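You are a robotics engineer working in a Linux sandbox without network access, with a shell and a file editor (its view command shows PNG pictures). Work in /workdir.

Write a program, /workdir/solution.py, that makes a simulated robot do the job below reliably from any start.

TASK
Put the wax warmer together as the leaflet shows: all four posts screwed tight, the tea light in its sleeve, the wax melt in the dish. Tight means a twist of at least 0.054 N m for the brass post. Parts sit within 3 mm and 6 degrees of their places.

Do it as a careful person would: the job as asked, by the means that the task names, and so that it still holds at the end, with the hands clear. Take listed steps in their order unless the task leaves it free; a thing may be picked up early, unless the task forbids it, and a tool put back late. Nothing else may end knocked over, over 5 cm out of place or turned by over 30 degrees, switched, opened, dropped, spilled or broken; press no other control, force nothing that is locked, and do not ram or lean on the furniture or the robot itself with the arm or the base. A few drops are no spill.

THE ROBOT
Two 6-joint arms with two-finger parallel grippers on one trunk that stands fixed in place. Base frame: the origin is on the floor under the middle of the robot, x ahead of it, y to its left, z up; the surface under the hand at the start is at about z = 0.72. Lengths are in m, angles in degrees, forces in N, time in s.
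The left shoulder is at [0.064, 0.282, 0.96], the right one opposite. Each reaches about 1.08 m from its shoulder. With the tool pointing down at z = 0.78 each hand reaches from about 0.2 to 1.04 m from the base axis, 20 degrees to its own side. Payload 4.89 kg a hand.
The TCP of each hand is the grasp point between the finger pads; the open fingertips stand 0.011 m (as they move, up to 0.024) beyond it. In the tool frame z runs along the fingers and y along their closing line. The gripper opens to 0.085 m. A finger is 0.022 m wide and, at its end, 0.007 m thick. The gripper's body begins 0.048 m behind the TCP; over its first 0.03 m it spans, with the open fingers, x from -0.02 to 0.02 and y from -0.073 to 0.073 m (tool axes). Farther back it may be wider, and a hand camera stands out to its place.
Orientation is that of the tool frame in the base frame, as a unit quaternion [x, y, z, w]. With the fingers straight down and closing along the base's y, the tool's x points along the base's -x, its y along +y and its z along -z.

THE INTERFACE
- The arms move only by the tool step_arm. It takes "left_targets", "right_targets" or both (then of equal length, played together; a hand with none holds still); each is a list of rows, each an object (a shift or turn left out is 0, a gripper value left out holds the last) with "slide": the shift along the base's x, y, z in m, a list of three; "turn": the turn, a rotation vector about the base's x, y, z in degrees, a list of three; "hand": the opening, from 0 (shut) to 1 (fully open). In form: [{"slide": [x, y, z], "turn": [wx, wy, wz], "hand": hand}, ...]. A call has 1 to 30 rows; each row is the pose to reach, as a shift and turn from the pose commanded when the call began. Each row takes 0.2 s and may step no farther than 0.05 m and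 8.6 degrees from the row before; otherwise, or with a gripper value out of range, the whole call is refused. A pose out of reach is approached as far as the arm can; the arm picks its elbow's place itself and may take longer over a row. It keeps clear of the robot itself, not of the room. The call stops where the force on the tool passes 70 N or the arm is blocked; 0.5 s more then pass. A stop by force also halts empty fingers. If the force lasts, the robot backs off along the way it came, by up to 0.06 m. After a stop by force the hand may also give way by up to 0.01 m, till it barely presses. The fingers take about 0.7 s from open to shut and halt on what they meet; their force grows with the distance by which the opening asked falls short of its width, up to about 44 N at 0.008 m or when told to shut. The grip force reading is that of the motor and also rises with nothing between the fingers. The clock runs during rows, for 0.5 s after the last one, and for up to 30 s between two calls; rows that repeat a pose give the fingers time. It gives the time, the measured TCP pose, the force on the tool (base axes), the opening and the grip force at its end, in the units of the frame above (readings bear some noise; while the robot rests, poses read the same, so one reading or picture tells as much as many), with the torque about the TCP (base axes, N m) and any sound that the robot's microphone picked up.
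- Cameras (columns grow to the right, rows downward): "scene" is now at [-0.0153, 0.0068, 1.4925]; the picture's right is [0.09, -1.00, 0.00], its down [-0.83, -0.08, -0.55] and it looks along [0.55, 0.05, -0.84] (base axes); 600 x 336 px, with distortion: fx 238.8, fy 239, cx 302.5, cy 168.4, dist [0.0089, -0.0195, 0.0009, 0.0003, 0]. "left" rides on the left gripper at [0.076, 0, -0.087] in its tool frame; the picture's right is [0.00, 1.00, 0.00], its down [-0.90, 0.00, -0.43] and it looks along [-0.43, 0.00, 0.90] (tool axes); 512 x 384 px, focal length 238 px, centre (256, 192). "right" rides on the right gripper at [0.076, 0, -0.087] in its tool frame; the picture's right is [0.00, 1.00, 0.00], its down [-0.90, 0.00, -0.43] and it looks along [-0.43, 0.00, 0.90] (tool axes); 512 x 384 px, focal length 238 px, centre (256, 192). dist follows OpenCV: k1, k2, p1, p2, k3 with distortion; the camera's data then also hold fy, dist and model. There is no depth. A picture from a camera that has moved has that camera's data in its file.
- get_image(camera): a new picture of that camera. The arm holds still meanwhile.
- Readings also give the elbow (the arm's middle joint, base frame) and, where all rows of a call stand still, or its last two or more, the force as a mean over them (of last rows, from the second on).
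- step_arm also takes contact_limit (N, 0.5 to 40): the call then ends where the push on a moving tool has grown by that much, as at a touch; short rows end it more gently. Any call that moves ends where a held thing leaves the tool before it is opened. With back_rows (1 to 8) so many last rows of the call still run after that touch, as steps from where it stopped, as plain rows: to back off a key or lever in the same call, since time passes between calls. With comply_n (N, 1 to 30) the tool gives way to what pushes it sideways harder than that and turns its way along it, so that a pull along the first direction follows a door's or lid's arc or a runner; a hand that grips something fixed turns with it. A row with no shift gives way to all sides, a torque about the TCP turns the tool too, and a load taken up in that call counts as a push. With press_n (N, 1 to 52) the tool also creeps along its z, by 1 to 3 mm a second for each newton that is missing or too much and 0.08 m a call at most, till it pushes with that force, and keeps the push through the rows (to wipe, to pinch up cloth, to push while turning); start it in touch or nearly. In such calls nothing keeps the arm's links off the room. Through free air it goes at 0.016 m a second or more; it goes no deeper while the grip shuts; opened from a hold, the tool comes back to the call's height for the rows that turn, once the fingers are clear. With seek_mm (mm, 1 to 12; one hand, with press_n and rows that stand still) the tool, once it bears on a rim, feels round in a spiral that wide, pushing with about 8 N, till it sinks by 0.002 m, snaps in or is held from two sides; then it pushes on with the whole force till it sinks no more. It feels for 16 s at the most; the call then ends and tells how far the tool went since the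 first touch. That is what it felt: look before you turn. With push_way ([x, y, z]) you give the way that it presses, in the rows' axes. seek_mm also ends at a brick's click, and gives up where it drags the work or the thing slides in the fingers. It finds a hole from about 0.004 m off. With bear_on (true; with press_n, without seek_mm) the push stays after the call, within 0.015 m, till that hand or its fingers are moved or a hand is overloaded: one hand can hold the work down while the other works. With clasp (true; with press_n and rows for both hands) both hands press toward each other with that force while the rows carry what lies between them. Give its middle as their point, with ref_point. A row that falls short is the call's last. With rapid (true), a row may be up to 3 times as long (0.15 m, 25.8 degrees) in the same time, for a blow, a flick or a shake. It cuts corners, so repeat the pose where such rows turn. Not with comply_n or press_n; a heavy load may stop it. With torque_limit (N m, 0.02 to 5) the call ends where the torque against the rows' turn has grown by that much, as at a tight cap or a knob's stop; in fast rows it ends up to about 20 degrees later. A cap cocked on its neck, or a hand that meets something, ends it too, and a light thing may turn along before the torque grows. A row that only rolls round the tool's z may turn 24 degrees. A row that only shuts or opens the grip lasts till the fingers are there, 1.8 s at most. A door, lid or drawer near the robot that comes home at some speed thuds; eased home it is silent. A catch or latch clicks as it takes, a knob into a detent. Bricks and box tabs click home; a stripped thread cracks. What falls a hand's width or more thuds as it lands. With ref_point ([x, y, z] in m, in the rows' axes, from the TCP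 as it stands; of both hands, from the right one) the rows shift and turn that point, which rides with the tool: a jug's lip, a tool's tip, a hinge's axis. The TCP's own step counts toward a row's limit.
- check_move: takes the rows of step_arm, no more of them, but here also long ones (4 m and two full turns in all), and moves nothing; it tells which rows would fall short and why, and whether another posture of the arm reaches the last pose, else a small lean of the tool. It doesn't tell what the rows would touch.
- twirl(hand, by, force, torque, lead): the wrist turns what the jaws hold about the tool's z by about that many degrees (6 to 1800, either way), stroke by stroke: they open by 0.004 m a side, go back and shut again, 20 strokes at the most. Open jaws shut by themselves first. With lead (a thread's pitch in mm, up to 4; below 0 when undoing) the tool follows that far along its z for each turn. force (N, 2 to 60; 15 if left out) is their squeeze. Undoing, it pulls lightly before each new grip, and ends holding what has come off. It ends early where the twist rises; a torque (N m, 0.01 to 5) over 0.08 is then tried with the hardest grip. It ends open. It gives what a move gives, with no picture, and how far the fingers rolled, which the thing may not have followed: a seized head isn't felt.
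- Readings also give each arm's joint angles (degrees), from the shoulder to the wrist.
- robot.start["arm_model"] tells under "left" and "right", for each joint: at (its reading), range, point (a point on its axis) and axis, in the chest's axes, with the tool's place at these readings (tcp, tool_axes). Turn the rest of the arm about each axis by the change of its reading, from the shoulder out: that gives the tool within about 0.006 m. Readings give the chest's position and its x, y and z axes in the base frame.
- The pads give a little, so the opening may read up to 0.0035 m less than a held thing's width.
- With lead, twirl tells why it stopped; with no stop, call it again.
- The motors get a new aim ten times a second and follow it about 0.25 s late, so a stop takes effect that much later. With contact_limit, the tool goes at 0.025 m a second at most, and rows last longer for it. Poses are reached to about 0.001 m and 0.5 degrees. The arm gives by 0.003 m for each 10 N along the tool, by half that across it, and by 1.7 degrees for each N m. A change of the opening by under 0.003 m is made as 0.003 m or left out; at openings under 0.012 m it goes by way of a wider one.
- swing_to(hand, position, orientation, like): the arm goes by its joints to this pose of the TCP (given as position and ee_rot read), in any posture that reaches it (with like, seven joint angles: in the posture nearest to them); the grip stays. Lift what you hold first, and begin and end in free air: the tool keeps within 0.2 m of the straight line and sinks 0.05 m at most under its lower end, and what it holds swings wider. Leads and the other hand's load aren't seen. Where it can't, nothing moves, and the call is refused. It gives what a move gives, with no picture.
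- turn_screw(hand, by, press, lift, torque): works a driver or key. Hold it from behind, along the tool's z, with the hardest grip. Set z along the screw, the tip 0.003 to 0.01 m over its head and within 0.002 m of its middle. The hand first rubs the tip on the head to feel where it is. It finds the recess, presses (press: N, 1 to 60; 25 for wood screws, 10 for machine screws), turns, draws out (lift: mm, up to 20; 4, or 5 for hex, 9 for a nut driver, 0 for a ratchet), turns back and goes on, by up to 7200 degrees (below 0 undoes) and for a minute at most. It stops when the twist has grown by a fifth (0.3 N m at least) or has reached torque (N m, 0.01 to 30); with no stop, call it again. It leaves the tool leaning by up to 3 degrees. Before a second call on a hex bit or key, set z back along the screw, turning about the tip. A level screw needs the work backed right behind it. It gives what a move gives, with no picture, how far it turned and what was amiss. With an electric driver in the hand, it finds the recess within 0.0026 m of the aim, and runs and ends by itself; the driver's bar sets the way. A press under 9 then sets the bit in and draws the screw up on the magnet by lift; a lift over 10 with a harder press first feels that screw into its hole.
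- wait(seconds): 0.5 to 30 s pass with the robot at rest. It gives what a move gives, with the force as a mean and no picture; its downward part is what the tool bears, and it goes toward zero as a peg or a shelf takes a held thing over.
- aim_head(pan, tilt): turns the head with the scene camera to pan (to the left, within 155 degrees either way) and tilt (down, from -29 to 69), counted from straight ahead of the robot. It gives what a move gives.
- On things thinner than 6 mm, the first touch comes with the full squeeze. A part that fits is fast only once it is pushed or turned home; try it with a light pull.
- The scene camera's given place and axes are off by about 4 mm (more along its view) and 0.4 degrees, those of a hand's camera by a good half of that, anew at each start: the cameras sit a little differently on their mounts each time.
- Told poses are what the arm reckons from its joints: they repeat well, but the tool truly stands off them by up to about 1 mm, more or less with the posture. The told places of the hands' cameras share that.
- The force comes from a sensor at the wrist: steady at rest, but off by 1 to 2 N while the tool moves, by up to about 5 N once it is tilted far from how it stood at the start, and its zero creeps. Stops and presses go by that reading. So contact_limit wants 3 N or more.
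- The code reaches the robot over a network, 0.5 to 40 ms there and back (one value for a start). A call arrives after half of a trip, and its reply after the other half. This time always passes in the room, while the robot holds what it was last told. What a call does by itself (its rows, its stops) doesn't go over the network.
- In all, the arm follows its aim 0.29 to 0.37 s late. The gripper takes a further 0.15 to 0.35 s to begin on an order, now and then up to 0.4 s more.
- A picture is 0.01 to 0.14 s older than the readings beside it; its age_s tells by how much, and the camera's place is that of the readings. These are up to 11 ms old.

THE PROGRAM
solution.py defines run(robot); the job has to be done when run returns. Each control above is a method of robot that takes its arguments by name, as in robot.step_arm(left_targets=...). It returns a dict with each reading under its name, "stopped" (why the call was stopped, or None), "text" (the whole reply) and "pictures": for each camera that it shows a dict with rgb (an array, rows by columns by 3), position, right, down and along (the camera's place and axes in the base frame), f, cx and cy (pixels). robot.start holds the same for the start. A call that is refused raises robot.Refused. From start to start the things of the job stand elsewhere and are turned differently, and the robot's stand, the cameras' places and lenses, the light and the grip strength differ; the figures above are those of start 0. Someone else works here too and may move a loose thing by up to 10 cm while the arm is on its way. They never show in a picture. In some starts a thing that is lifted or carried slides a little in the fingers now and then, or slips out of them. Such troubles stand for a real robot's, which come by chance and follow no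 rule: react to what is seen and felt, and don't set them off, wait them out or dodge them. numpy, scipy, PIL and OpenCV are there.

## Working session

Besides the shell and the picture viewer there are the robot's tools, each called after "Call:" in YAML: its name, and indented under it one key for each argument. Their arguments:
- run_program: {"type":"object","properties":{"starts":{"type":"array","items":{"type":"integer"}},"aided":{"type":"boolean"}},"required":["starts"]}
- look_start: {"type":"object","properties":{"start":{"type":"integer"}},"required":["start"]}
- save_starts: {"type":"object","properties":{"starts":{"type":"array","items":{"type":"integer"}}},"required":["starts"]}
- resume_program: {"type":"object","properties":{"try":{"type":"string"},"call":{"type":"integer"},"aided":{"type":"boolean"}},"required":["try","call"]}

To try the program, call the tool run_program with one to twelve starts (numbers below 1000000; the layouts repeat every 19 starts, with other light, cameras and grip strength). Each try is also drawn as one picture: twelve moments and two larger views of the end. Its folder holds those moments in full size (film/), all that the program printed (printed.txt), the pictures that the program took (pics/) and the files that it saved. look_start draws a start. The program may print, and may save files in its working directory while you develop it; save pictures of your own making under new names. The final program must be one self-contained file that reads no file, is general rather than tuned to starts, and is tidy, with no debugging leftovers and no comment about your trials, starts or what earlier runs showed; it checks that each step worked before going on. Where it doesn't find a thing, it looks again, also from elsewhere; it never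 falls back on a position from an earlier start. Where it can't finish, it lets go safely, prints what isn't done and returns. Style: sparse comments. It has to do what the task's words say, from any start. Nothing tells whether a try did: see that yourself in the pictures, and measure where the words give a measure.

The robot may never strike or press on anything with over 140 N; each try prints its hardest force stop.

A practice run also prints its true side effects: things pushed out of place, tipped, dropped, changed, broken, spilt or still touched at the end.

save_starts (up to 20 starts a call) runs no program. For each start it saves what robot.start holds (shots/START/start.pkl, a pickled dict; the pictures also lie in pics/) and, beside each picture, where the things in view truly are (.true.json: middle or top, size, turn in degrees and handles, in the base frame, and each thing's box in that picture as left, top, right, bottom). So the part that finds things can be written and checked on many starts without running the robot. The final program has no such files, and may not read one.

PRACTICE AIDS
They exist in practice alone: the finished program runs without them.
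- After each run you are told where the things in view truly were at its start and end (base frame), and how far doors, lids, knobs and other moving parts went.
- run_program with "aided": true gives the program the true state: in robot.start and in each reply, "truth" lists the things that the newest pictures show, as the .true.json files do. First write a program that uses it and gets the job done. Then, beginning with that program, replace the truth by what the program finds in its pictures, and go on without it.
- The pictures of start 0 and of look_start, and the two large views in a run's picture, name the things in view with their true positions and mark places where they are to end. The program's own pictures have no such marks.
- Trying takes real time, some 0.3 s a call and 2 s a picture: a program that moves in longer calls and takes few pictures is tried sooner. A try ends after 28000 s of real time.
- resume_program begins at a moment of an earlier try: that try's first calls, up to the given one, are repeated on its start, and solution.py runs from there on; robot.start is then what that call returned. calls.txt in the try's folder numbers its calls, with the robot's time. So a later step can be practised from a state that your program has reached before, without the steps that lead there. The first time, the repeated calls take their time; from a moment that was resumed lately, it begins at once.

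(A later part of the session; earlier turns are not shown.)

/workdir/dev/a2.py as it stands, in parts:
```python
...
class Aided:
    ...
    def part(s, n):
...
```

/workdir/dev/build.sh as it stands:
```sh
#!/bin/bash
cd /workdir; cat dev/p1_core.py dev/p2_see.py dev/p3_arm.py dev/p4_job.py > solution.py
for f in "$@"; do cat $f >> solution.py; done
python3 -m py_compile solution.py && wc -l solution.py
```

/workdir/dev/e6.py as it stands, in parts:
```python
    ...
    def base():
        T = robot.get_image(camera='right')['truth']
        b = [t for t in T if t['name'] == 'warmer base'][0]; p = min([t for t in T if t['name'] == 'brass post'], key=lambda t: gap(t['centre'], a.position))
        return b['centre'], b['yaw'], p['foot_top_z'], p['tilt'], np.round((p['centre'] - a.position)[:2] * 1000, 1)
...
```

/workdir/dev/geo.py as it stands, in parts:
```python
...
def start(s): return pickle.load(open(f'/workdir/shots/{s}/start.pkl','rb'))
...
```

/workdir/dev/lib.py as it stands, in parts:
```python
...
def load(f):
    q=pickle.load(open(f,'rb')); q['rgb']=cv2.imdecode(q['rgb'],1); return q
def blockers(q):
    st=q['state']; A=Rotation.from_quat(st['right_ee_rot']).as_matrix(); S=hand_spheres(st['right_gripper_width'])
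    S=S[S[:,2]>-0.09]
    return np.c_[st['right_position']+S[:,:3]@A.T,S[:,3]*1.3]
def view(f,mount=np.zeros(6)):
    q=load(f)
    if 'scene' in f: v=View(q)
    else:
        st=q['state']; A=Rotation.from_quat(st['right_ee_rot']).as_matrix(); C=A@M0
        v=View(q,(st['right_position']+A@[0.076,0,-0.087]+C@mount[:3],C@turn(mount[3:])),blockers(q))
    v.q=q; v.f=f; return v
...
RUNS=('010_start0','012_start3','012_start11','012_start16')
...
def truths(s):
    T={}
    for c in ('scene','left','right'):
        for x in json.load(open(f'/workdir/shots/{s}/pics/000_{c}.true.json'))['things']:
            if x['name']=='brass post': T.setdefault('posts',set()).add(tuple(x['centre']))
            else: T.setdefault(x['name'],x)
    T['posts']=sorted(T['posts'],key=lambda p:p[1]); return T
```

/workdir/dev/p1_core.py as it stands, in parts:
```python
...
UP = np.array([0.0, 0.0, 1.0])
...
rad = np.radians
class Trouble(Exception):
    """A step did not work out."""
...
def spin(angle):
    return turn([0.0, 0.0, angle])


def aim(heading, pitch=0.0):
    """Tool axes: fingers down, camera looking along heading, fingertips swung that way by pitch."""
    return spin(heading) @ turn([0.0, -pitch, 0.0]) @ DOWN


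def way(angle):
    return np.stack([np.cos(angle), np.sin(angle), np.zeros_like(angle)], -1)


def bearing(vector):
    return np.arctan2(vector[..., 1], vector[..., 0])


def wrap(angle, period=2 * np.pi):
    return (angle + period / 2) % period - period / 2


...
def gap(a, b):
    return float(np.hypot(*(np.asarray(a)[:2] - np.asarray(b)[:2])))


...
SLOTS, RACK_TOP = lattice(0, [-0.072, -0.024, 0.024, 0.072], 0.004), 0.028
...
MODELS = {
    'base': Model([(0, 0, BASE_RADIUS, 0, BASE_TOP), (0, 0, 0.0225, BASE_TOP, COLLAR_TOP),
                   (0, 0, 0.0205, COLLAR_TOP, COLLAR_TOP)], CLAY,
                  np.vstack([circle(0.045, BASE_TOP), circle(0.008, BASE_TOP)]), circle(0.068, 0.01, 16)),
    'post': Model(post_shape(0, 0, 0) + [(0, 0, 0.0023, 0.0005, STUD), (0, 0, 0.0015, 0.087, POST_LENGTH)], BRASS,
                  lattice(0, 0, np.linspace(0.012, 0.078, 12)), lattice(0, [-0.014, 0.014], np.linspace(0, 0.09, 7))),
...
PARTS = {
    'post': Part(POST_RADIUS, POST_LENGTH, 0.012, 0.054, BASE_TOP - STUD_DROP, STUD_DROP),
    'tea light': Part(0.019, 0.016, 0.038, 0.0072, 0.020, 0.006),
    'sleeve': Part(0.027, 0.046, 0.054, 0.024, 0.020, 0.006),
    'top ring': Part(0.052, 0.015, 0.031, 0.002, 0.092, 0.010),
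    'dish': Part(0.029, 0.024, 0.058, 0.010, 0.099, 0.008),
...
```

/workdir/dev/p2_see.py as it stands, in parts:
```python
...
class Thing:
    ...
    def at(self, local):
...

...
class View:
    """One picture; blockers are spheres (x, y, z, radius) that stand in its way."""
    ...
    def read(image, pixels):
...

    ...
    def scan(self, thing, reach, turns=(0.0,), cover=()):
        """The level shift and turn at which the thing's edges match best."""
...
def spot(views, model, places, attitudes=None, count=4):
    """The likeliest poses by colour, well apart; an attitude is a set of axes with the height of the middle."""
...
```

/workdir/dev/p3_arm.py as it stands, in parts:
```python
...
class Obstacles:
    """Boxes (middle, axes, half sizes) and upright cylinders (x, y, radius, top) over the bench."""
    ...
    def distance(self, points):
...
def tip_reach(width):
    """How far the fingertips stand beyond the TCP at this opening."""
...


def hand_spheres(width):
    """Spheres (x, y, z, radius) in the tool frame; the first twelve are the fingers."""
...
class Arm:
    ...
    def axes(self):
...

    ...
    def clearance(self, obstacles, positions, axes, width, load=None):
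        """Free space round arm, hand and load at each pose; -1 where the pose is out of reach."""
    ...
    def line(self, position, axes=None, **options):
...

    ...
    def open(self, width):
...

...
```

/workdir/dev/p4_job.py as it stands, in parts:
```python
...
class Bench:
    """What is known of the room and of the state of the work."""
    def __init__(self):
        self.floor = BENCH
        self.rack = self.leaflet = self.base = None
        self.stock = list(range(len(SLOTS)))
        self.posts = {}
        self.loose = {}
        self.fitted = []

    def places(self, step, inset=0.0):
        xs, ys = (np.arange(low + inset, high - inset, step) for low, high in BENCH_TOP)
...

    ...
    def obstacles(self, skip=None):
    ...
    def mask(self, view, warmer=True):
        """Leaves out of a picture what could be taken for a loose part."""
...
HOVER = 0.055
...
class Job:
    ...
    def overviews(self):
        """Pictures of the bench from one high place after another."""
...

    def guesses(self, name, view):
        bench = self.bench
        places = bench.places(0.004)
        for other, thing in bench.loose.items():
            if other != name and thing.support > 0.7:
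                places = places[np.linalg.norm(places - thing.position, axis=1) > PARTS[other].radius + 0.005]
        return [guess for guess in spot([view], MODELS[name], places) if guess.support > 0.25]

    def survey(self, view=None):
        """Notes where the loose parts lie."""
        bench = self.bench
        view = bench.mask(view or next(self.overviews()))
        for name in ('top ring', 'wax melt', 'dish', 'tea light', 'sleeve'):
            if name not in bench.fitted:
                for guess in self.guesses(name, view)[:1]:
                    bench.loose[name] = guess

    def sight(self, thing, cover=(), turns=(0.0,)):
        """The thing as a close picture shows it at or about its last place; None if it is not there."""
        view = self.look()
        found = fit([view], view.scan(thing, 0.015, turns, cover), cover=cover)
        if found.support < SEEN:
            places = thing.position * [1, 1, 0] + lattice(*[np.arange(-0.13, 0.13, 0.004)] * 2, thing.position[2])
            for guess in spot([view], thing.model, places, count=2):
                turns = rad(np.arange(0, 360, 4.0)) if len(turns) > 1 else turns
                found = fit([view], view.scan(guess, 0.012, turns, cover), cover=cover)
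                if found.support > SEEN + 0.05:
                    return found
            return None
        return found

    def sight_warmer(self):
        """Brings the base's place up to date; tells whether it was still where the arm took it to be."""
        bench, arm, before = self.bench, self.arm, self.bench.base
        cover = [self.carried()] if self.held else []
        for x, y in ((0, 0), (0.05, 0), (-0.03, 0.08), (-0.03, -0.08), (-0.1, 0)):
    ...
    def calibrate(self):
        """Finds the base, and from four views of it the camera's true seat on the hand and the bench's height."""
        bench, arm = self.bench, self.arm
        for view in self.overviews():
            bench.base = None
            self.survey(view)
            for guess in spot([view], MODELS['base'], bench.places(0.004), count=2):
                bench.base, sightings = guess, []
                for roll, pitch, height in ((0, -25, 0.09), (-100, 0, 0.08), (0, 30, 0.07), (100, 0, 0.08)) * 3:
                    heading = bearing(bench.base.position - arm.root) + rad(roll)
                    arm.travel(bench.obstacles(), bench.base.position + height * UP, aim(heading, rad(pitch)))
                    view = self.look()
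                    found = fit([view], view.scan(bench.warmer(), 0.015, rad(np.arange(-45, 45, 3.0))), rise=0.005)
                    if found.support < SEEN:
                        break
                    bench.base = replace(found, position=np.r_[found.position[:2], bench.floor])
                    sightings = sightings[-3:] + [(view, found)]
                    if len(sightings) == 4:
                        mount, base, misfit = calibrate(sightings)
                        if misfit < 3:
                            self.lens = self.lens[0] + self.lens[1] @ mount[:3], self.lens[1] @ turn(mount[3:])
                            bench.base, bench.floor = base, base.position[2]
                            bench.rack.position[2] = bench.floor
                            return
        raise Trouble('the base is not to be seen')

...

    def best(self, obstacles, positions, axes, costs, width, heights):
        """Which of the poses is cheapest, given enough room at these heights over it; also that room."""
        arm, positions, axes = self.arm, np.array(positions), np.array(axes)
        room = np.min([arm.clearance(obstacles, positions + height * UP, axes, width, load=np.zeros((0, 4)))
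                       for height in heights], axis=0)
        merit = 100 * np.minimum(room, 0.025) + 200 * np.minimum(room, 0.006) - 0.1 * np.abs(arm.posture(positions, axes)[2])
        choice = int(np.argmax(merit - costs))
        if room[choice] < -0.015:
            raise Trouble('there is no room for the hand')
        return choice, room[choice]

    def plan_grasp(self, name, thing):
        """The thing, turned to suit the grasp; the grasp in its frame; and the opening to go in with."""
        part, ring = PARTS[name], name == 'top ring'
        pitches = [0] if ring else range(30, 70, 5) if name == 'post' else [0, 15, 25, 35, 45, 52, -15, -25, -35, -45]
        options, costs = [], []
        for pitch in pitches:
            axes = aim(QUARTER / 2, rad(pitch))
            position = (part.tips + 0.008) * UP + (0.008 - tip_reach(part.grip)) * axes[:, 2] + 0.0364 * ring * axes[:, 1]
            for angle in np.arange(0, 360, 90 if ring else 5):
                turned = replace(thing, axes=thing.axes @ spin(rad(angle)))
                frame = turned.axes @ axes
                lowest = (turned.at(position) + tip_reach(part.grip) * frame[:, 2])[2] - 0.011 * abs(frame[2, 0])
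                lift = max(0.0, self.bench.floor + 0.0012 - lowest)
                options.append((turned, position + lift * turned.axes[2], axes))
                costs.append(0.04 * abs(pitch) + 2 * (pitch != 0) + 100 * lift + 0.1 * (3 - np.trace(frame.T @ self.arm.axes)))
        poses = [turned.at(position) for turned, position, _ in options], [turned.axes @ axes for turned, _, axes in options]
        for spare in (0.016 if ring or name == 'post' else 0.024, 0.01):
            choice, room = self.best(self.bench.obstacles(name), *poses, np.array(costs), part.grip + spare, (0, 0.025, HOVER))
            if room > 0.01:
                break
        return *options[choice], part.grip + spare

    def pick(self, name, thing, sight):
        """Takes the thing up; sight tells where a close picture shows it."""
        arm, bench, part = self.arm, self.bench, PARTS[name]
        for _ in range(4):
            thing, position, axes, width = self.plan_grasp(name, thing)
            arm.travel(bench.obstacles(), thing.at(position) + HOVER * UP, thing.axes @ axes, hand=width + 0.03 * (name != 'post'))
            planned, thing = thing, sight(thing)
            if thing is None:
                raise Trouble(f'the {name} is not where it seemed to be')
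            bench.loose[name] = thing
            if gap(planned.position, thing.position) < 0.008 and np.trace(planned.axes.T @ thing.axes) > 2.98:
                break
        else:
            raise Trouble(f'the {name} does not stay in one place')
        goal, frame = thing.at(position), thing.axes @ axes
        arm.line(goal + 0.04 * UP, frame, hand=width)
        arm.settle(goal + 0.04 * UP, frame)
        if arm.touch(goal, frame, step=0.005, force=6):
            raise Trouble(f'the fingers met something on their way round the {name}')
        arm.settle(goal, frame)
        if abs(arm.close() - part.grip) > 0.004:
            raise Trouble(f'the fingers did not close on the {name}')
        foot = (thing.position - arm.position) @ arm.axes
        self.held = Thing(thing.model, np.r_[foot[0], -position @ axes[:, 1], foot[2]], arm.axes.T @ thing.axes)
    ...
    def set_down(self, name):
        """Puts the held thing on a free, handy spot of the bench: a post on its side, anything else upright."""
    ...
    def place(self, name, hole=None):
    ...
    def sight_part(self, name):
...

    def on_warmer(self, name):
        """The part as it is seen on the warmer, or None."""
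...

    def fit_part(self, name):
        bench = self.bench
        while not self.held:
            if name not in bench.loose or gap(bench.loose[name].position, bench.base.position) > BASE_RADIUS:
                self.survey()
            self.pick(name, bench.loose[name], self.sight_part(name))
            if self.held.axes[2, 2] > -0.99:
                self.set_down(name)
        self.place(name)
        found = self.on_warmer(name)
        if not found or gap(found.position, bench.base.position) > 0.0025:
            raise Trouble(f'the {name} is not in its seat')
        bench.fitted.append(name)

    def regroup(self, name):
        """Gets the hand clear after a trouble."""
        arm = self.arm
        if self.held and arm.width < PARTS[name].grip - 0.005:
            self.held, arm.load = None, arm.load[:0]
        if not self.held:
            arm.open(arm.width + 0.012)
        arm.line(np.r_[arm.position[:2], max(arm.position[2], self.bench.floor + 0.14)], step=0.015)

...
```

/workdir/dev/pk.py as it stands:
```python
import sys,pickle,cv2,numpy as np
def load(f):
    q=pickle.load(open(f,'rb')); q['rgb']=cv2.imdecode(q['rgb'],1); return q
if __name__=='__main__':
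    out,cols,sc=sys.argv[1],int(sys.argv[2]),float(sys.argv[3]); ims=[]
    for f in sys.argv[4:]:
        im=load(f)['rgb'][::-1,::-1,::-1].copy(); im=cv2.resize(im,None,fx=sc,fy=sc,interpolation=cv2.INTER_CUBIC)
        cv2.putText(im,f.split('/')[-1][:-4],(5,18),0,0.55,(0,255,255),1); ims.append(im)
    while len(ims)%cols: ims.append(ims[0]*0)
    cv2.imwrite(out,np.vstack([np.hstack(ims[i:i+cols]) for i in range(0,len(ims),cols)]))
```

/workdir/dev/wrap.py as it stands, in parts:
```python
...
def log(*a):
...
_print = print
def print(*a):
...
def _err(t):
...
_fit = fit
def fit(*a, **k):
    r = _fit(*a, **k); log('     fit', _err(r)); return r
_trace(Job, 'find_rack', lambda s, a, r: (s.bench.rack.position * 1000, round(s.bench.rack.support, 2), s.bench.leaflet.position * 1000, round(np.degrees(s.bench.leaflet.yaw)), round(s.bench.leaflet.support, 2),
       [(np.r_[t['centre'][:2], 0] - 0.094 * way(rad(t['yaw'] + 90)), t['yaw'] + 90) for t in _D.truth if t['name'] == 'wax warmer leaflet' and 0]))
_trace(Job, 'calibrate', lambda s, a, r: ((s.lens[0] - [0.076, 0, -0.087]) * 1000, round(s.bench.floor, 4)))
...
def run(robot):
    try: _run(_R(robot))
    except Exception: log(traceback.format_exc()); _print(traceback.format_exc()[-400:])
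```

```bash
cd /workdir && cut -c1-330 runs/014_start7/log.txt | grep -v pic | head -32; wc -l dev/p?_*.py
```

```text
   4.5      fit s0.74 [786.4 214.9 720. ] warmer base err [223.4  93.9] yaw -17
   4.5 find_rack (array([786.4, 214.9, 720. ]), 0.74, array([842.2, -60.9, 720. ]), -3, 0.38, [])
   8.1 survey top ring s0.97 [699.4 -57.1 720. ] top ring err [-3.6  0.9] yaw 32; wax melt s0.98 [ 679.4 -157.1  720. ] wax melt err [-2.6 -0.1] yaw -32; dish s0.86 [ 583.4 -165.1  720. ] melt dish err [-1.6 -2.1] yaw 3; tea light s0.72 [607.4 270.9 720. ] tea light err [-1.6  5.9] yaw 3; sleeve s0.77 [687.4 174.9 720. ] amber g
  12.0      fit s0.73 [562.  121.4 720.8] warmer base err [-1.   0.4] yaw 0
  17.4      fit s0.68 [562.6 121.5 721.2] warmer base err [-0.4  0.5] yaw 0
  23.5      fit s0.57 [561.5 120.4 720.3] warmer base err [-1.5 -0.6] yaw 0
  30.9      fit s0.76 [562.6 120.  721. ] warmer base err [-0.4 -1. ] yaw 0
  30.9 calibrate (array([-0.5, -0.4,  1.1]), np.float64(0.7198))
  30.9 best room 0.027 tool [-2.  5. -9.] heading 110
  35.7      fit s0.82 [790.3 213.8 719.8] warmer base err [227.3  92.8] yaw -17
  43.2 touch (False, array([ 0.4, -0.2,  0.5]), [0.5, 0.4, -0.6], 0.0281)
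  48.0 close (0.0121, 27.8)
  49.8 best room 0.091 tool [-0.  5. -9.] heading 92
  53.2      fit s0.70 [562.8 120.2 719.8] warmer base err [-0.2 -0.8] yaw 0
  59.8 touch (False, array([-0. , -0.1,  0. ]), [0.6, 1.1, -0.9], 0.0121)
  67.0 touch (True, array([ 0.1, -0.2,  5.2]), [0.3, 2.2, -0.2], 0.0121)
  70.0 place ('post', 1)
  70.0 Traceback (most recent call last):
  File "solution.py", line 1161, in run
    try: _run(_R(robot))
         ~~~~^^^^^^^^^^^
  File "solution.py", line 1081, in run
    job.persist('post', job.tighten, job.persist('post', job.set_post))
    ~~~~~~~~~~~^^^^^^^^^^^^^^^^^^^^^^^^^^^^^^^^^^^^^^^^^^^^^^^^^^^^^^^^
  File "solution.py", line 1067, in persist
    return step(*arguments)
  File "solution.py", line 1163, in <lambda>
    Job.tighten = lambda s, hole: (_ for _ in ()).throw(KeyboardInterrupt if 0 else SystemError('end'))
                                  ~~~~~~~~~~~~~~~~~~~~~^^^^^^^^^^^^^^^^^^^^^^^^^^^^^^^^^^^^^^^^^^^^^^^^
  File "solution.py", line 1163, in <genexpr>
    Job.tighten = lambda s, hole: (_ for _ in ()).throw(KeyboardInterrupt if 0 else SystemError('end'))
SystemError: end
  132 dev/p1_core.py
  219 dev/p2_see.py
  203 dev/p3_arm.py
  532 dev/p4_job.py
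 1086 total
```

```bash
cd /workdir && python3 dev/pk.py /tmp/a.png 3 1 runs/014_start18/00[016]*.pkl runs/014_start7/00[016]*.pkl
```

```text
(no output)
```

View /tmp/a.png

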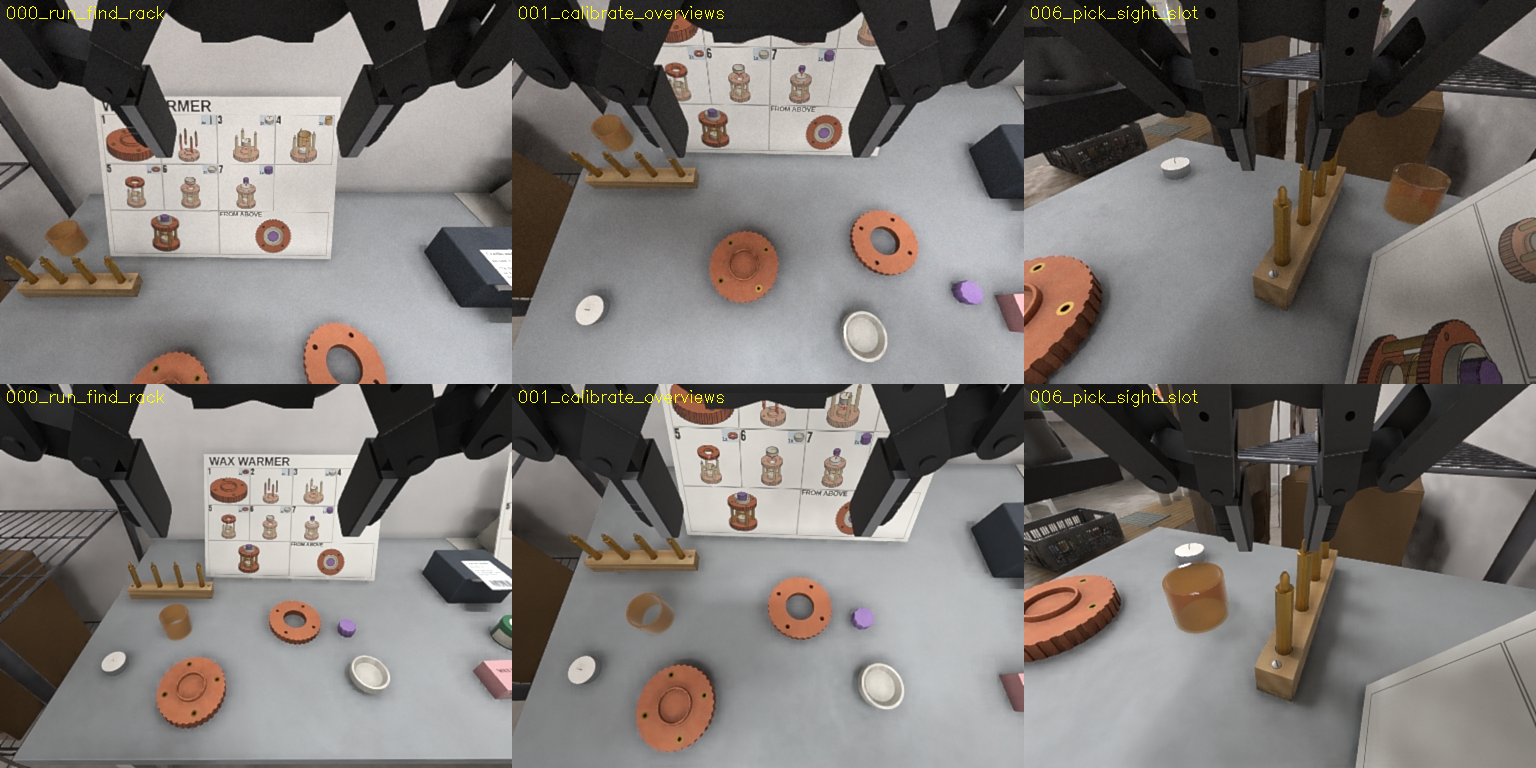

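```bash
cd /workdir && cat >> dev/lib.py <<'E'
exec(compile(open(D+'p4_job.py').read(),'p4_job.py','exec'))
TN={'tea light':'tea light','sleeve':'amber glass sleeve','top ring':'top ring','dish':'melt dish','wax melt':'wax melt','base':'warmer base','post':'brass post'}
def jview(f):
    """view + bench from a picture saved by wrap.py"""
    q=load(f); st=q['state']
    if 'scene' in f: v=View(q)
    else:
        A=Rotation.from_quat(st['right_ee_rot']).as_matrix(); v=View(q,(st['right_position']+A@q['lens'][0],A@q['lens'][1]),blockers(q))
    v.q=q; v.f=f; j=q['job']; b=Bench(); T=lambda n,t: t and Thing(MODELS[n],*t)
    b.floor=j['floor']; b.rack=T('rack',j['rack']); b.leaflet=T('leaflet',j['leaflet']); b.base=T('base',j['base']); b.stock=j['stock']; b.posts=j['posts']; b.fitted=j['fitted']
    b.loose={k:T(k,t) for k,t in j['loose'].items()}
    return v,b
def true_bench(s):
    T=truths(s); b=Bench(); rk=np.r_[(np.array(T['posts'][-1])-[0,0.072,0])[:2],0.72]; b.rack=Thing(MODELS['rack'],rk,np.eye(3))
    L=T.get('wax warmer leaflet') or {7:dict(centre=[0.936,-0.066],yaw=-93),8:dict(centre=[0.84,0.05],yaw=-90)}[s]
    b.leaflet=Thing(MODELS['leaflet'],np.r_[L['centre'][:2],0.72]-0.094*way(rad(L['yaw']+90)),spin(rad(L['yaw']+90)))
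    th=lambda n: Thing(MODELS[n],np.r_[T[TN[n]]['centre'][:2],0.72],spin(rad(T[TN[n]]['yaw']+45)))
    b.base=th('base'); b.loose={n:th(n) for n in list(PARTS)[1:]}
    return b
E
cat > /tmp/t12.py <<'E'
exec(open('/workdir/dev/lib.py').read())
import time
M=pickle.load(open('/tmp/M.pkl','rb'))
V=[(s,jview(f'runs/014_start{s}/001_calibrate_overviews.pkl')[0]) for s in (0,7,18)]+[(int(R[9:]),view(f'runs/{R}/001_survey.pkl',M[R])) for R in RUNS[1:]]
for s,v in V:
    b=true_bench(s); tb=dict(b.loose); tb['base']=b.base; b.base=None; b.mask(v); t0=time.time(); o=''
    for n in tb:
        o+=n[:4]+':'
        for g in spot([v],MODELS[n],b.places(0.004),count=3):
            f=fit([v],v.scan(g,0.012,rad(np.arange(-45,45,9.)) if n=='top ring' else (0,)))
            e=gap(f.position,tb[n].position)
            o+=' %s%.2f/%.2f'%('*%.0f '%(e*1000) if e<0.02 else '',g.support,f.support)
        o+=' | '
    print(s,o,'%.1f'%(time.time()-t0))
E
python3 /tmp/t12.py
```

```text
0 tea : *1 0.62/0.90 0.50/0.48 0.26/0.26 | slee: *1 0.54/0.63 0.42/0.36 0.27/0.14 | top : *2 0.95/0.95 0.30/0.17 0.29/0.13 | dish: *2 0.80/0.85 0.18/0.12 0.17/0.26 | wax : *1 0.93/0.94 | base: *1 0.96/0.79 0.47/0.39 0.46/0.19 |  1.0
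7 tea : *3 0.72/0.83 0.53/0.54 0.24/0.15 | slee: *2 0.79/0.51 0.50/0.13 0.35/0.08 | top : *1 0.97/0.93 0.35/0.28 0.32/0.21 | dish: *2 0.87/0.89 0.19/0.18 0.17/0.10 | wax : *1 0.98/0.95 | base: *3 0.98/0.68 0.48/0.68 0.46/0.12 |  1.1
18 tea : *2 0.74/0.84 0.59/0.64 0.24/0.28 | slee: 0.49/0.24 *1 0.48/0.49 0.37/0.35 | top : *3 0.94/0.80 0.29/0.17 0.28/0.12 | dish: *2 0.74/0.83 0.21/0.22 0.16/0.18 | wax : *4 0.97/0.81 | base: *1 0.93/0.69 0.49/0.37 0.46/0.20 |  1.1
3 tea : *0 0.61/0.88 0.48/0.37 0.34/0.44 | slee: *1 0.42/0.66 0.34/0.29 0.24/0.36 | top : *1 0.89/0.96 0.29/0.12 0.28/0.63 | dish: *1 0.87/0.84 0.28/0.33 0.21/0.19 | wax : *1 0.99/0.88 | base: *1 0.98/0.62 0.47/0.46 0.45/0.14 |  1.0
11 tea : *3 0.82/0.71 0.55/0.65 0.29/0.25 | slee: *2 0.78/0.51 0.52/0.08 0.39/0.15 | top : *1 0.98/0.94 0.29/0.19 0.29/0.20 | dish: *1 0.71/0.93 0.33/0.33 0.19/0.29 | wax : *0 0.95/0.60 | base: *1 0.91/0.75 0.49/0.68 0.43/0.25 |  1.0
16 tea : *1 0.74/0.87 0.51/0.52 0.46/0.38 | slee: *1 0.74/0.60 0.31/0.32 0.23/0.40 | top : *1 0.95/0.92 0.35/0.22 0.32/0.20 | dish: *1 0.77/0.87 0.22/0.30 0.20/0.24 | wax : *1 0.97/0.87 | base: *1 0.97/0.68 0.54/0.44 0.44/0.15 |  1.0
```

```bash
cd /workdir && python3 - <<'E'
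p=open('dev/p4_job.py').read()
a=p.index('    def guesses(self'); b=p.index('    def sight(self')
p=p[:a]+'''    def guesses(self, name, view):
        """Where the thing may stand on the bench, the likeliest place first."""
        bench, found = self.bench, []
        turns = rad(np.arange(-45, 45, 9.0)) if name in ('base', 'top ring') else (0.0,)
        for guess in spot([view], MODELS[name], bench.places(0.004), count=3):
            thing = fit([view], view.scan(guess, 0.012, turns))
            thing.support *= guess.support * 0.4 ** sum(gap(place, thing.position) < 0.02 for place in bench.letdowns)
            if all(other == name or gap(known.position, thing.position) > 0.025 or known.support < thing.support
                   for other, known in bench.loose.items()):
                found.append(thing)
        return sorted(found, key=lambda thing: -thing.support)

    def survey(self, view):
        """Notes where the loose parts stand."""
        bench = self.bench
        bench.mask(view)
        for name in reversed(PARTS):
            if name != 'post' and name not in bench.fitted:
                for guess in self.guesses(name, view)[:1]:
                    if guess.support > 0.2:
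                        bench.loose[name] = guess

    def locate(self, name):
        seen = []
        for view in self.overviews():
            self.survey(view)
            seen = sorted(seen + self.guesses(name, view), key=lambda thing: -thing.support)
            if seen and seen[0].support > 0.2:
                break
        if not seen:
            raise Trouble(f'the {name} is not to be seen')
        self.bench.loose[name] = seen[0]
        return seen[0]

'''+p[b:]
p=p.replace("        self.fitted = []\n","        self.fitted = []\n        self.letdowns = []\n")
p=p.replace("for guess in spot([view], MODELS['base'], bench.places(0.004), count=2):","for guess in self.guesses('base', view)[:1]:")
p=p.replace('''            if thing is None:
''','''            if thing is None:
                bench.letdowns.append(planned.position)
''')
p=p.replace("merit = 100 * np.minimum(room, 0.025) + 200 * np.minimum(room, 0.006)","merit = 30 * np.minimum(room, 0.04) + 70 * np.minimum(room, 0.025) + 200 * np.minimum(room, 0.006)")
a=p.index('    def fit_part(self'); b=p.index('    def regroup')
p=p[:a]+'''    def fit_part(self, name):
        bench, placed = self.bench, False
        while True:
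            if not self.held:
                found = None if name in bench.loose else self.on_warmer(name)
                if found and gap(found.position, bench.base.position) < 0.0025:
                    bench.fitted.append(name)
                    return
                if placed:
                    raise Trouble(f'the {name} is not in its seat')
                self.pick(name, found or self.locate(name), self.sight_part(name))
            if self.held.axes[2, 2] > -0.99:
                self.set_down(name)
            else:
                self.place(name)
                placed = True

'''+p[b:]
open('dev/p4_job.py','w').write(p)
p=open('dev/wrap.py').read()
p=p.replace("_print(traceback.format_exc()[-400:])","_print(traceback.format_exc()[-200:])")
p=p.replace("    r = _fit(*a, **k); log('     fit', _err(r)); return r","    r = _fit(*a, **k)\n    if sys._getframe(1).f_code.co_name != 'guesses': log('     fit', _err(r))\n    return r")
open('dev/wrap.py','w').write(p)
E
dev/build.sh dev/wrap.py
cat > /tmp/t13.py <<'E'
exec(open('/workdir/dev/lib.py').read())
import time
class FR:
    def __init__(s,k): s.start=pickle.load(open(f'/workdir/shots/{k}/start.pkl','rb'))
for s in range(19):
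    j=Job(FR(s)); b=j.bench=true_bench(s); o=''; t0=time.time()
    _b=Job.best
    def best(self,*a):
        r=_b(self,*a); best.r=r[1]; return r
    j.best=best.__get__(j)
    def desc(n,th):
        try:
            t,p,A,w=j.plan_grasp(n,th); F=t.axes@A
            return '%s h%.0f t%.0f w%.0f r%.0f | '%(n[:4],np.degrees(bearing(-F[:,0])),np.degrees(np.arcsin(-F[2,0])),w*1000,best.r*1000)
        except Trouble as e: return n+' '+str(e)+' | '
    for k in range(4):
        b.stock.pop(0); d=desc('post',Thing(MODELS['post'],b.rack.at(SLOTS[k]),np.eye(3)))
        if k in(0,3): o+=d
        b.posts[k]=0.012
    for n in list(PARTS)[1:]:
        o+=desc(n,b.loose[n]); del b.loose[n]; b.fitted.append(n)
    print(s,o,'%.0fs'%(time.time()-t0))
E
python3 /tmp/t13.py
```

```text
1186 solution.py
0 post h70 t30 w28 r27 | post h35 t30 w28 r27 | tea  h3 t-0 w62 r39 | slee h55 t-0 w78 r28 | top  h16 t-0 w47 r34 | dish h3 t-0 w82 r47 | wax  h25 t-0 w56 r42 |  1s
1 post h70 t30 w28 r27 | post h35 t30 w28 r27 | tea  h24 t-0 w62 r41 | slee h-68 t-0 w78 r43 | top  h-90 t-0 w47 r34 | dish h-48 t-0 w82 r30 | wax  h29 t-0 w56 r44 |  1s
2 post h70 t30 w28 r27 | post h35 t30 w28 r27 | tea  h51 t-0 w62 r36 | slee h31 t-0 w78 r60 | top  h20 t-0 w47 r31 | dish h19 t-0 w82 r46 | wax  h-8 t-0 w56 r39 |  1s
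3 post h70 t30 w28 r27 | post h35 t30 w28 r27 | tea  h4 t-0 w62 r24 | slee h69 t25 w64 r11 | top  h19 t-0 w47 r34 | dish h134 t-0 w82 r21 | wax  h21 t-0 w56 r44 |  1s
4 post h70 t30 w28 r27 | post h35 t30 w28 r27 | tea  h-15 t-0 w62 r35 | slee h17 t-0 w78 r38 | top  h58 t-0 w47 r34 | dish h18 t-0 w82 r47 | wax  h5 t-0 w56 r44 |  1s
5 post h70 t30 w28 r27 | post h35 t30 w28 r27 | tea  h52 t-0 w62 r19 | slee h-45 t-0 w78 r42 | top  h-6 t-0 w47 r34 | dish h-13 t-0 w82 r39 | wax  h18 t-0 w56 r44 |  1s
6 post h70 t30 w28 r27 | post h35 t30 w28 r27 | tea  h51 t-0 w62 r25 | slee h29 t-0 w78 r46 | top  h6 t-0 w47 r34 | dish h33 t-0 w82 r42 | wax  h20 t-0 w56 r44 |  1s
7 post h70 t30 w28 r27 | post h30 t30 w28 r27 | tea  h2 t-0 w62 r40 | slee h-13 t-0 w78 r42 | top  h13 t-0 w47 r34 | dish h12 t-0 w82 r47 | wax  h12 t-0 w56 r44 |  1s
8 post h70 t30 w28 r27 | post h35 t30 w28 r27 | tea  h54 t-0 w62 r31 | slee h20 t-0 w78 r50 | top  h-1 t-0 w47 r13 | dish h29 t-0 w82 r47 | wax  h6 t-0 w56 r26 |  1s
9 post h70 t30 w28 r27 | post h35 t30 w28 r27 | tea  h51 t-0 w48 r8 | slee h13 t-0 w78 r43 | top  h-82 t-0 w47 r33 | dish h21 t-0 w82 r47 | wax  h33 t-0 w56 r26 |  1s
10 post h70 t30 w28 r27 | post h30 t30 w28 r27 | tea  h51 t-0 w62 r41 | slee h30 t-0 w78 r56 | top  h177 t-0 w47 r34 | dish h14 t-0 w82 r42 | wax  h1 t-0 w56 r44 |  1s
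11 post h70 t30 w28 r27 | post h35 t30 w28 r27 | tea light there is no room for the hand | slee h31 t-0 w78 r60 | top  h94 t-0 w47 r34 | dish h-39 t-0 w82 r41 | wax  h27 t-0 w56 r44 |  1s
12 post h70 t30 w28 r27 | post h35 t30 w28 r27 | tea  h22 t-0 w62 r41 | slee h31 t-0 w78 r41 | top  h-27 t-0 w47 r34 | dish h27 t-0 w82 r47 | wax  h27 t-0 w56 r44 |  1s
13 post h70 t30 w28 r27 | post h35 t30 w28 r27 | tea  h24 t-0 w62 r41 | slee h28 t-0 w78 r60 | top  h-1 t-0 w47 r34 | dish h14 t-0 w82 r40 | wax  h9 t-0 w56 r44 |  1s
14 post h70 t30 w28 r27 | post h35 t30 w28 r27 | tea  h73 t-0 w62 r24 | slee h29 t-0 w78 r53 | top  h-72 t-0 w47 r34 | dish h15 t-0 w82 r47 | wax  h21 t-0 w56 r44 |  1s
15 post h70 t30 w28 r27 | post h35 t30 w28 r27 | tea  h30 t-0 w62 r33 | slee h32 t-0 w78 r55 | top  h27 t-0 w47 r34 | dish h7 t-0 w82 r47 | wax  h-28 t-0 w56 r37 |  1s
16 post h70 t30 w28 r27 | post h35 t30 w28 r27 | tea  h29 t-0 w62 r40 | slee h31 t-0 w78 r57 | top  h43 t-0 w47 r34 | dish h21 t-0 w82 r47 | wax  h39 t-0 w56 r40 |  1s
17 post h70 t30 w28 r27 | post h35 t30 w28 r27 | tea  h29 t-0 w62 r41 | slee h18 t-0 w78 r43 | top  h-2 t-0 w47 r33 | dish h14 t-0 w82 r40 | wax  h28 t-0 w56 r44 |  1s
18 post h70 t30 w28 r27 | post h35 t30 w28 r27 | tea  h31 t-0 w62 r41 | slee h21 t35 w78 r11 | top  h15 t-0 w47 r34 | dish h32 t-0 w82 r47 | wax  h77 t-0 w56 r40 |  1s
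```

```bash
cd /workdir && cat > /tmp/t14.py <<'E'
exec(open('/workdir/dev/lib.py').read())
class FR:
    def __init__(s,k): s.start=pickle.load(open(f'/workdir/shots/{k}/start.pkl','rb'))
s,n=11,'tea light'
j=Job(FR(s)); b=j.bench=true_bench(s); b.stock=[]; th=b.loose[n]; part=PARTS[n]; ob=b.obstacles(n); arm=j.arm
print(th.position,b.leaflet.at([0,0.21,0]),np.degrees(b.leaflet.yaw))
hs=np.arange(-20,100,10.)
print('     ',hs)
for t in (20,25,30,35,40,45,50,55,60):
    o=''
    for h in hs:
        A=aim(rad(h),rad(t)); P=th.position+(part.tips+0.008)*UP+(0.008-tip_reach(part.grip))*A[:,2]
        r=min(arm.clearance(ob,P+UP*z,A,part.grip+0.01)[0] for z in (0,0.025,0.055))
        S=hand_spheres(part.grip+0.01); pts=P+S[:,:3]@A.T; d=np.array([Obstacles(0.72,[bx]).distance(pts)-S[:,3] for bx in ob.boxes]); k=np.unravel_index(d.argmin(),d.shape)
        o+=' %4.0f(%d,%2d)'%(r*1000,*k) if r>-0.5 else '     --    '
    print(t,o)
print(hand_spheres(0.048)[12:]*1000)
E
python3 /tmp/t14.py | head -24; R=runs/012_start11; python3 dev/pk.py /tmp/a.png 3 1 $R/03[1-6]*.pkl
```

```text
[0.71 0.39 0.72] [0.69 0.35 0.72] 2.0
      [-20. -10.   0.  10.  20.  30.  40.  50.  60.  70.  80.  90.]
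20      --         --         --         --         --         --         --         --         --         --         --         --    
25      --         --         --         --         --         --         --         --         --         --         --         --    
30      --         --         --         --         --         --         --         --         --         --         --         --    
35      --         --         --         --         --         --      -19(7,12)  -26(7,14)  -24(7,16)     --         --         --    
40      --         --         --         --         --      -13(7,12)  -21(7,12)  -25(7,14)  -25(7,14)  -31(7,18)  -31(7,20)     --    
45      --         --         --         --         --      -11(7,12)  -19(7,12)  -26(7,14)  -27(7,14)  -30(7,18)  -31(7,20)     --    
50      --         --         --         --         --      -10(7,12)  -18(7,12)  -26(7,14)  -28(7,14)  -32(7,16)  -30(7,20)     --    
55      --         --         --         --         --      -10(7,12)  -17(7,12)  -26(7,14)  -28(7,14)  -31(7,16)  -30(7,20)     --    
60      --         --         --         --         --      -22(0,15)  -22(7,14)  -32(7,14)  -31(7,14)  -30(7,16)  -31(7,20)     --    
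[[  -9.    -48.    -28.26   12.  ]
 [  -9.     48.    -28.26   12.  ]
 [   9.    -48.    -28.26   12.  ]
 [   9.     48.    -28.26   12.  ]
 [  -9.    -52.9   -52.13   12.  ]
 [  -9.     52.9   -52.13   12.  ]
 [   9.    -52.9   -52.13   12.  ]
 [   9.     52.9   -52.13   12.  ]
 [  -9.    -57.8   -76.     12.  ]
 [  -9.     57.8   -76.     12.  ]
 [   9.    -57.8   -76.     12.  ]
 [   9.     57.8   -76.     12.  ]
 [  -9.    -28.    -27.26   12.  ]
```

View /tmp/a.png

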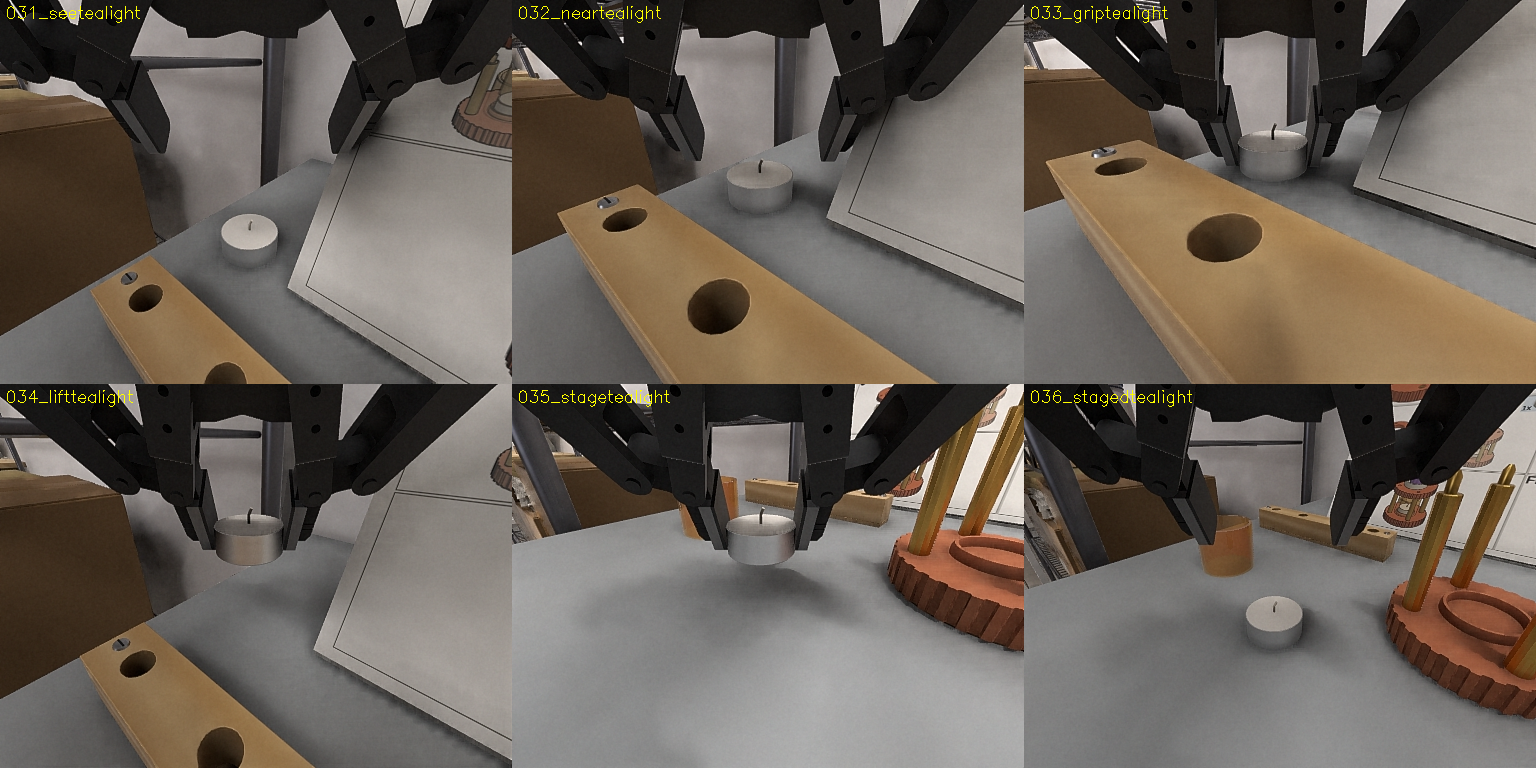

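```bash
cd /workdir && python3 - <<'E'
p=open('dev/p4_job.py').read()
p=p.replace("def best(self, obstacles, positions, axes, costs, width, heights):","def best(self, obstacles, positions, axes, costs, width, heights, need=-0.015):")
p=p.replace("if room[choice] < -0.015:","if room[choice] < need:")
p=p.replace("[0, 15, 25, 35, 45, 52, -15, -25, -35, -45]","[0, 15, 25, 35, 40, 45, 50, -15, -25, -35, -45]")
p=p.replace('''        for spare in (0.016 if ring or name == 'post' else 0.024, 0.01):
            choice, room = self.best(self.bench.obstacles(name), *poses, np.array(costs), part.grip + spare, (0, 0.025, HOVER))
''','''        for spare, need in ((0.016 if ring or name == 'post' else 0.022, -0.5), (0.009, -0.015)):
            choice, room = self.best(self.bench.obstacles(name), *poses, np.array(costs), part.grip + spare, (0, 0.025, HOVER), need)
''')
p=p.replace("hand=width + 0.03 * (name != 'post'))","hand=width)").replace("arm.line(goal + 0.04 * UP, frame, hand=width)","arm.line(goal + 0.04 * UP, frame)")
open('dev/p4_job.py','w').write(p)
E
sed -i 's/for s in range(19)/for s in (3,11,18)/' /tmp/t13.py; python3 /tmp/t13.py; dev/build.sh dev/wrap.py
```

```text
3 post h70 t30 w28 r27 | post h35 t30 w28 r27 | tea  h4 t-0 w60 r23 | slee h69 t25 w63 r11 | top  h19 t-0 w47 r34 | dish h134 t-0 w80 r21 | wax  h21 t-0 w54 r44 |  1s
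11 post h70 t30 w28 r27 | post h35 t30 w28 r27 | tea  h31 t40 w47 r-14 | slee h31 t-0 w76 r60 | top  h94 t-0 w47 r34 | dish h-39 t-0 w80 r41 | wax  h27 t-0 w54 r44 |  1s
18 post h70 t30 w28 r27 | post h35 t30 w28 r27 | tea  h31 t-0 w60 r41 | slee h16 t40 w76 r16 | top  h15 t-0 w47 r34 | dish h32 t-0 w80 r46 | wax  h77 t-0 w54 r39 |  1s
1186 solution.py
```

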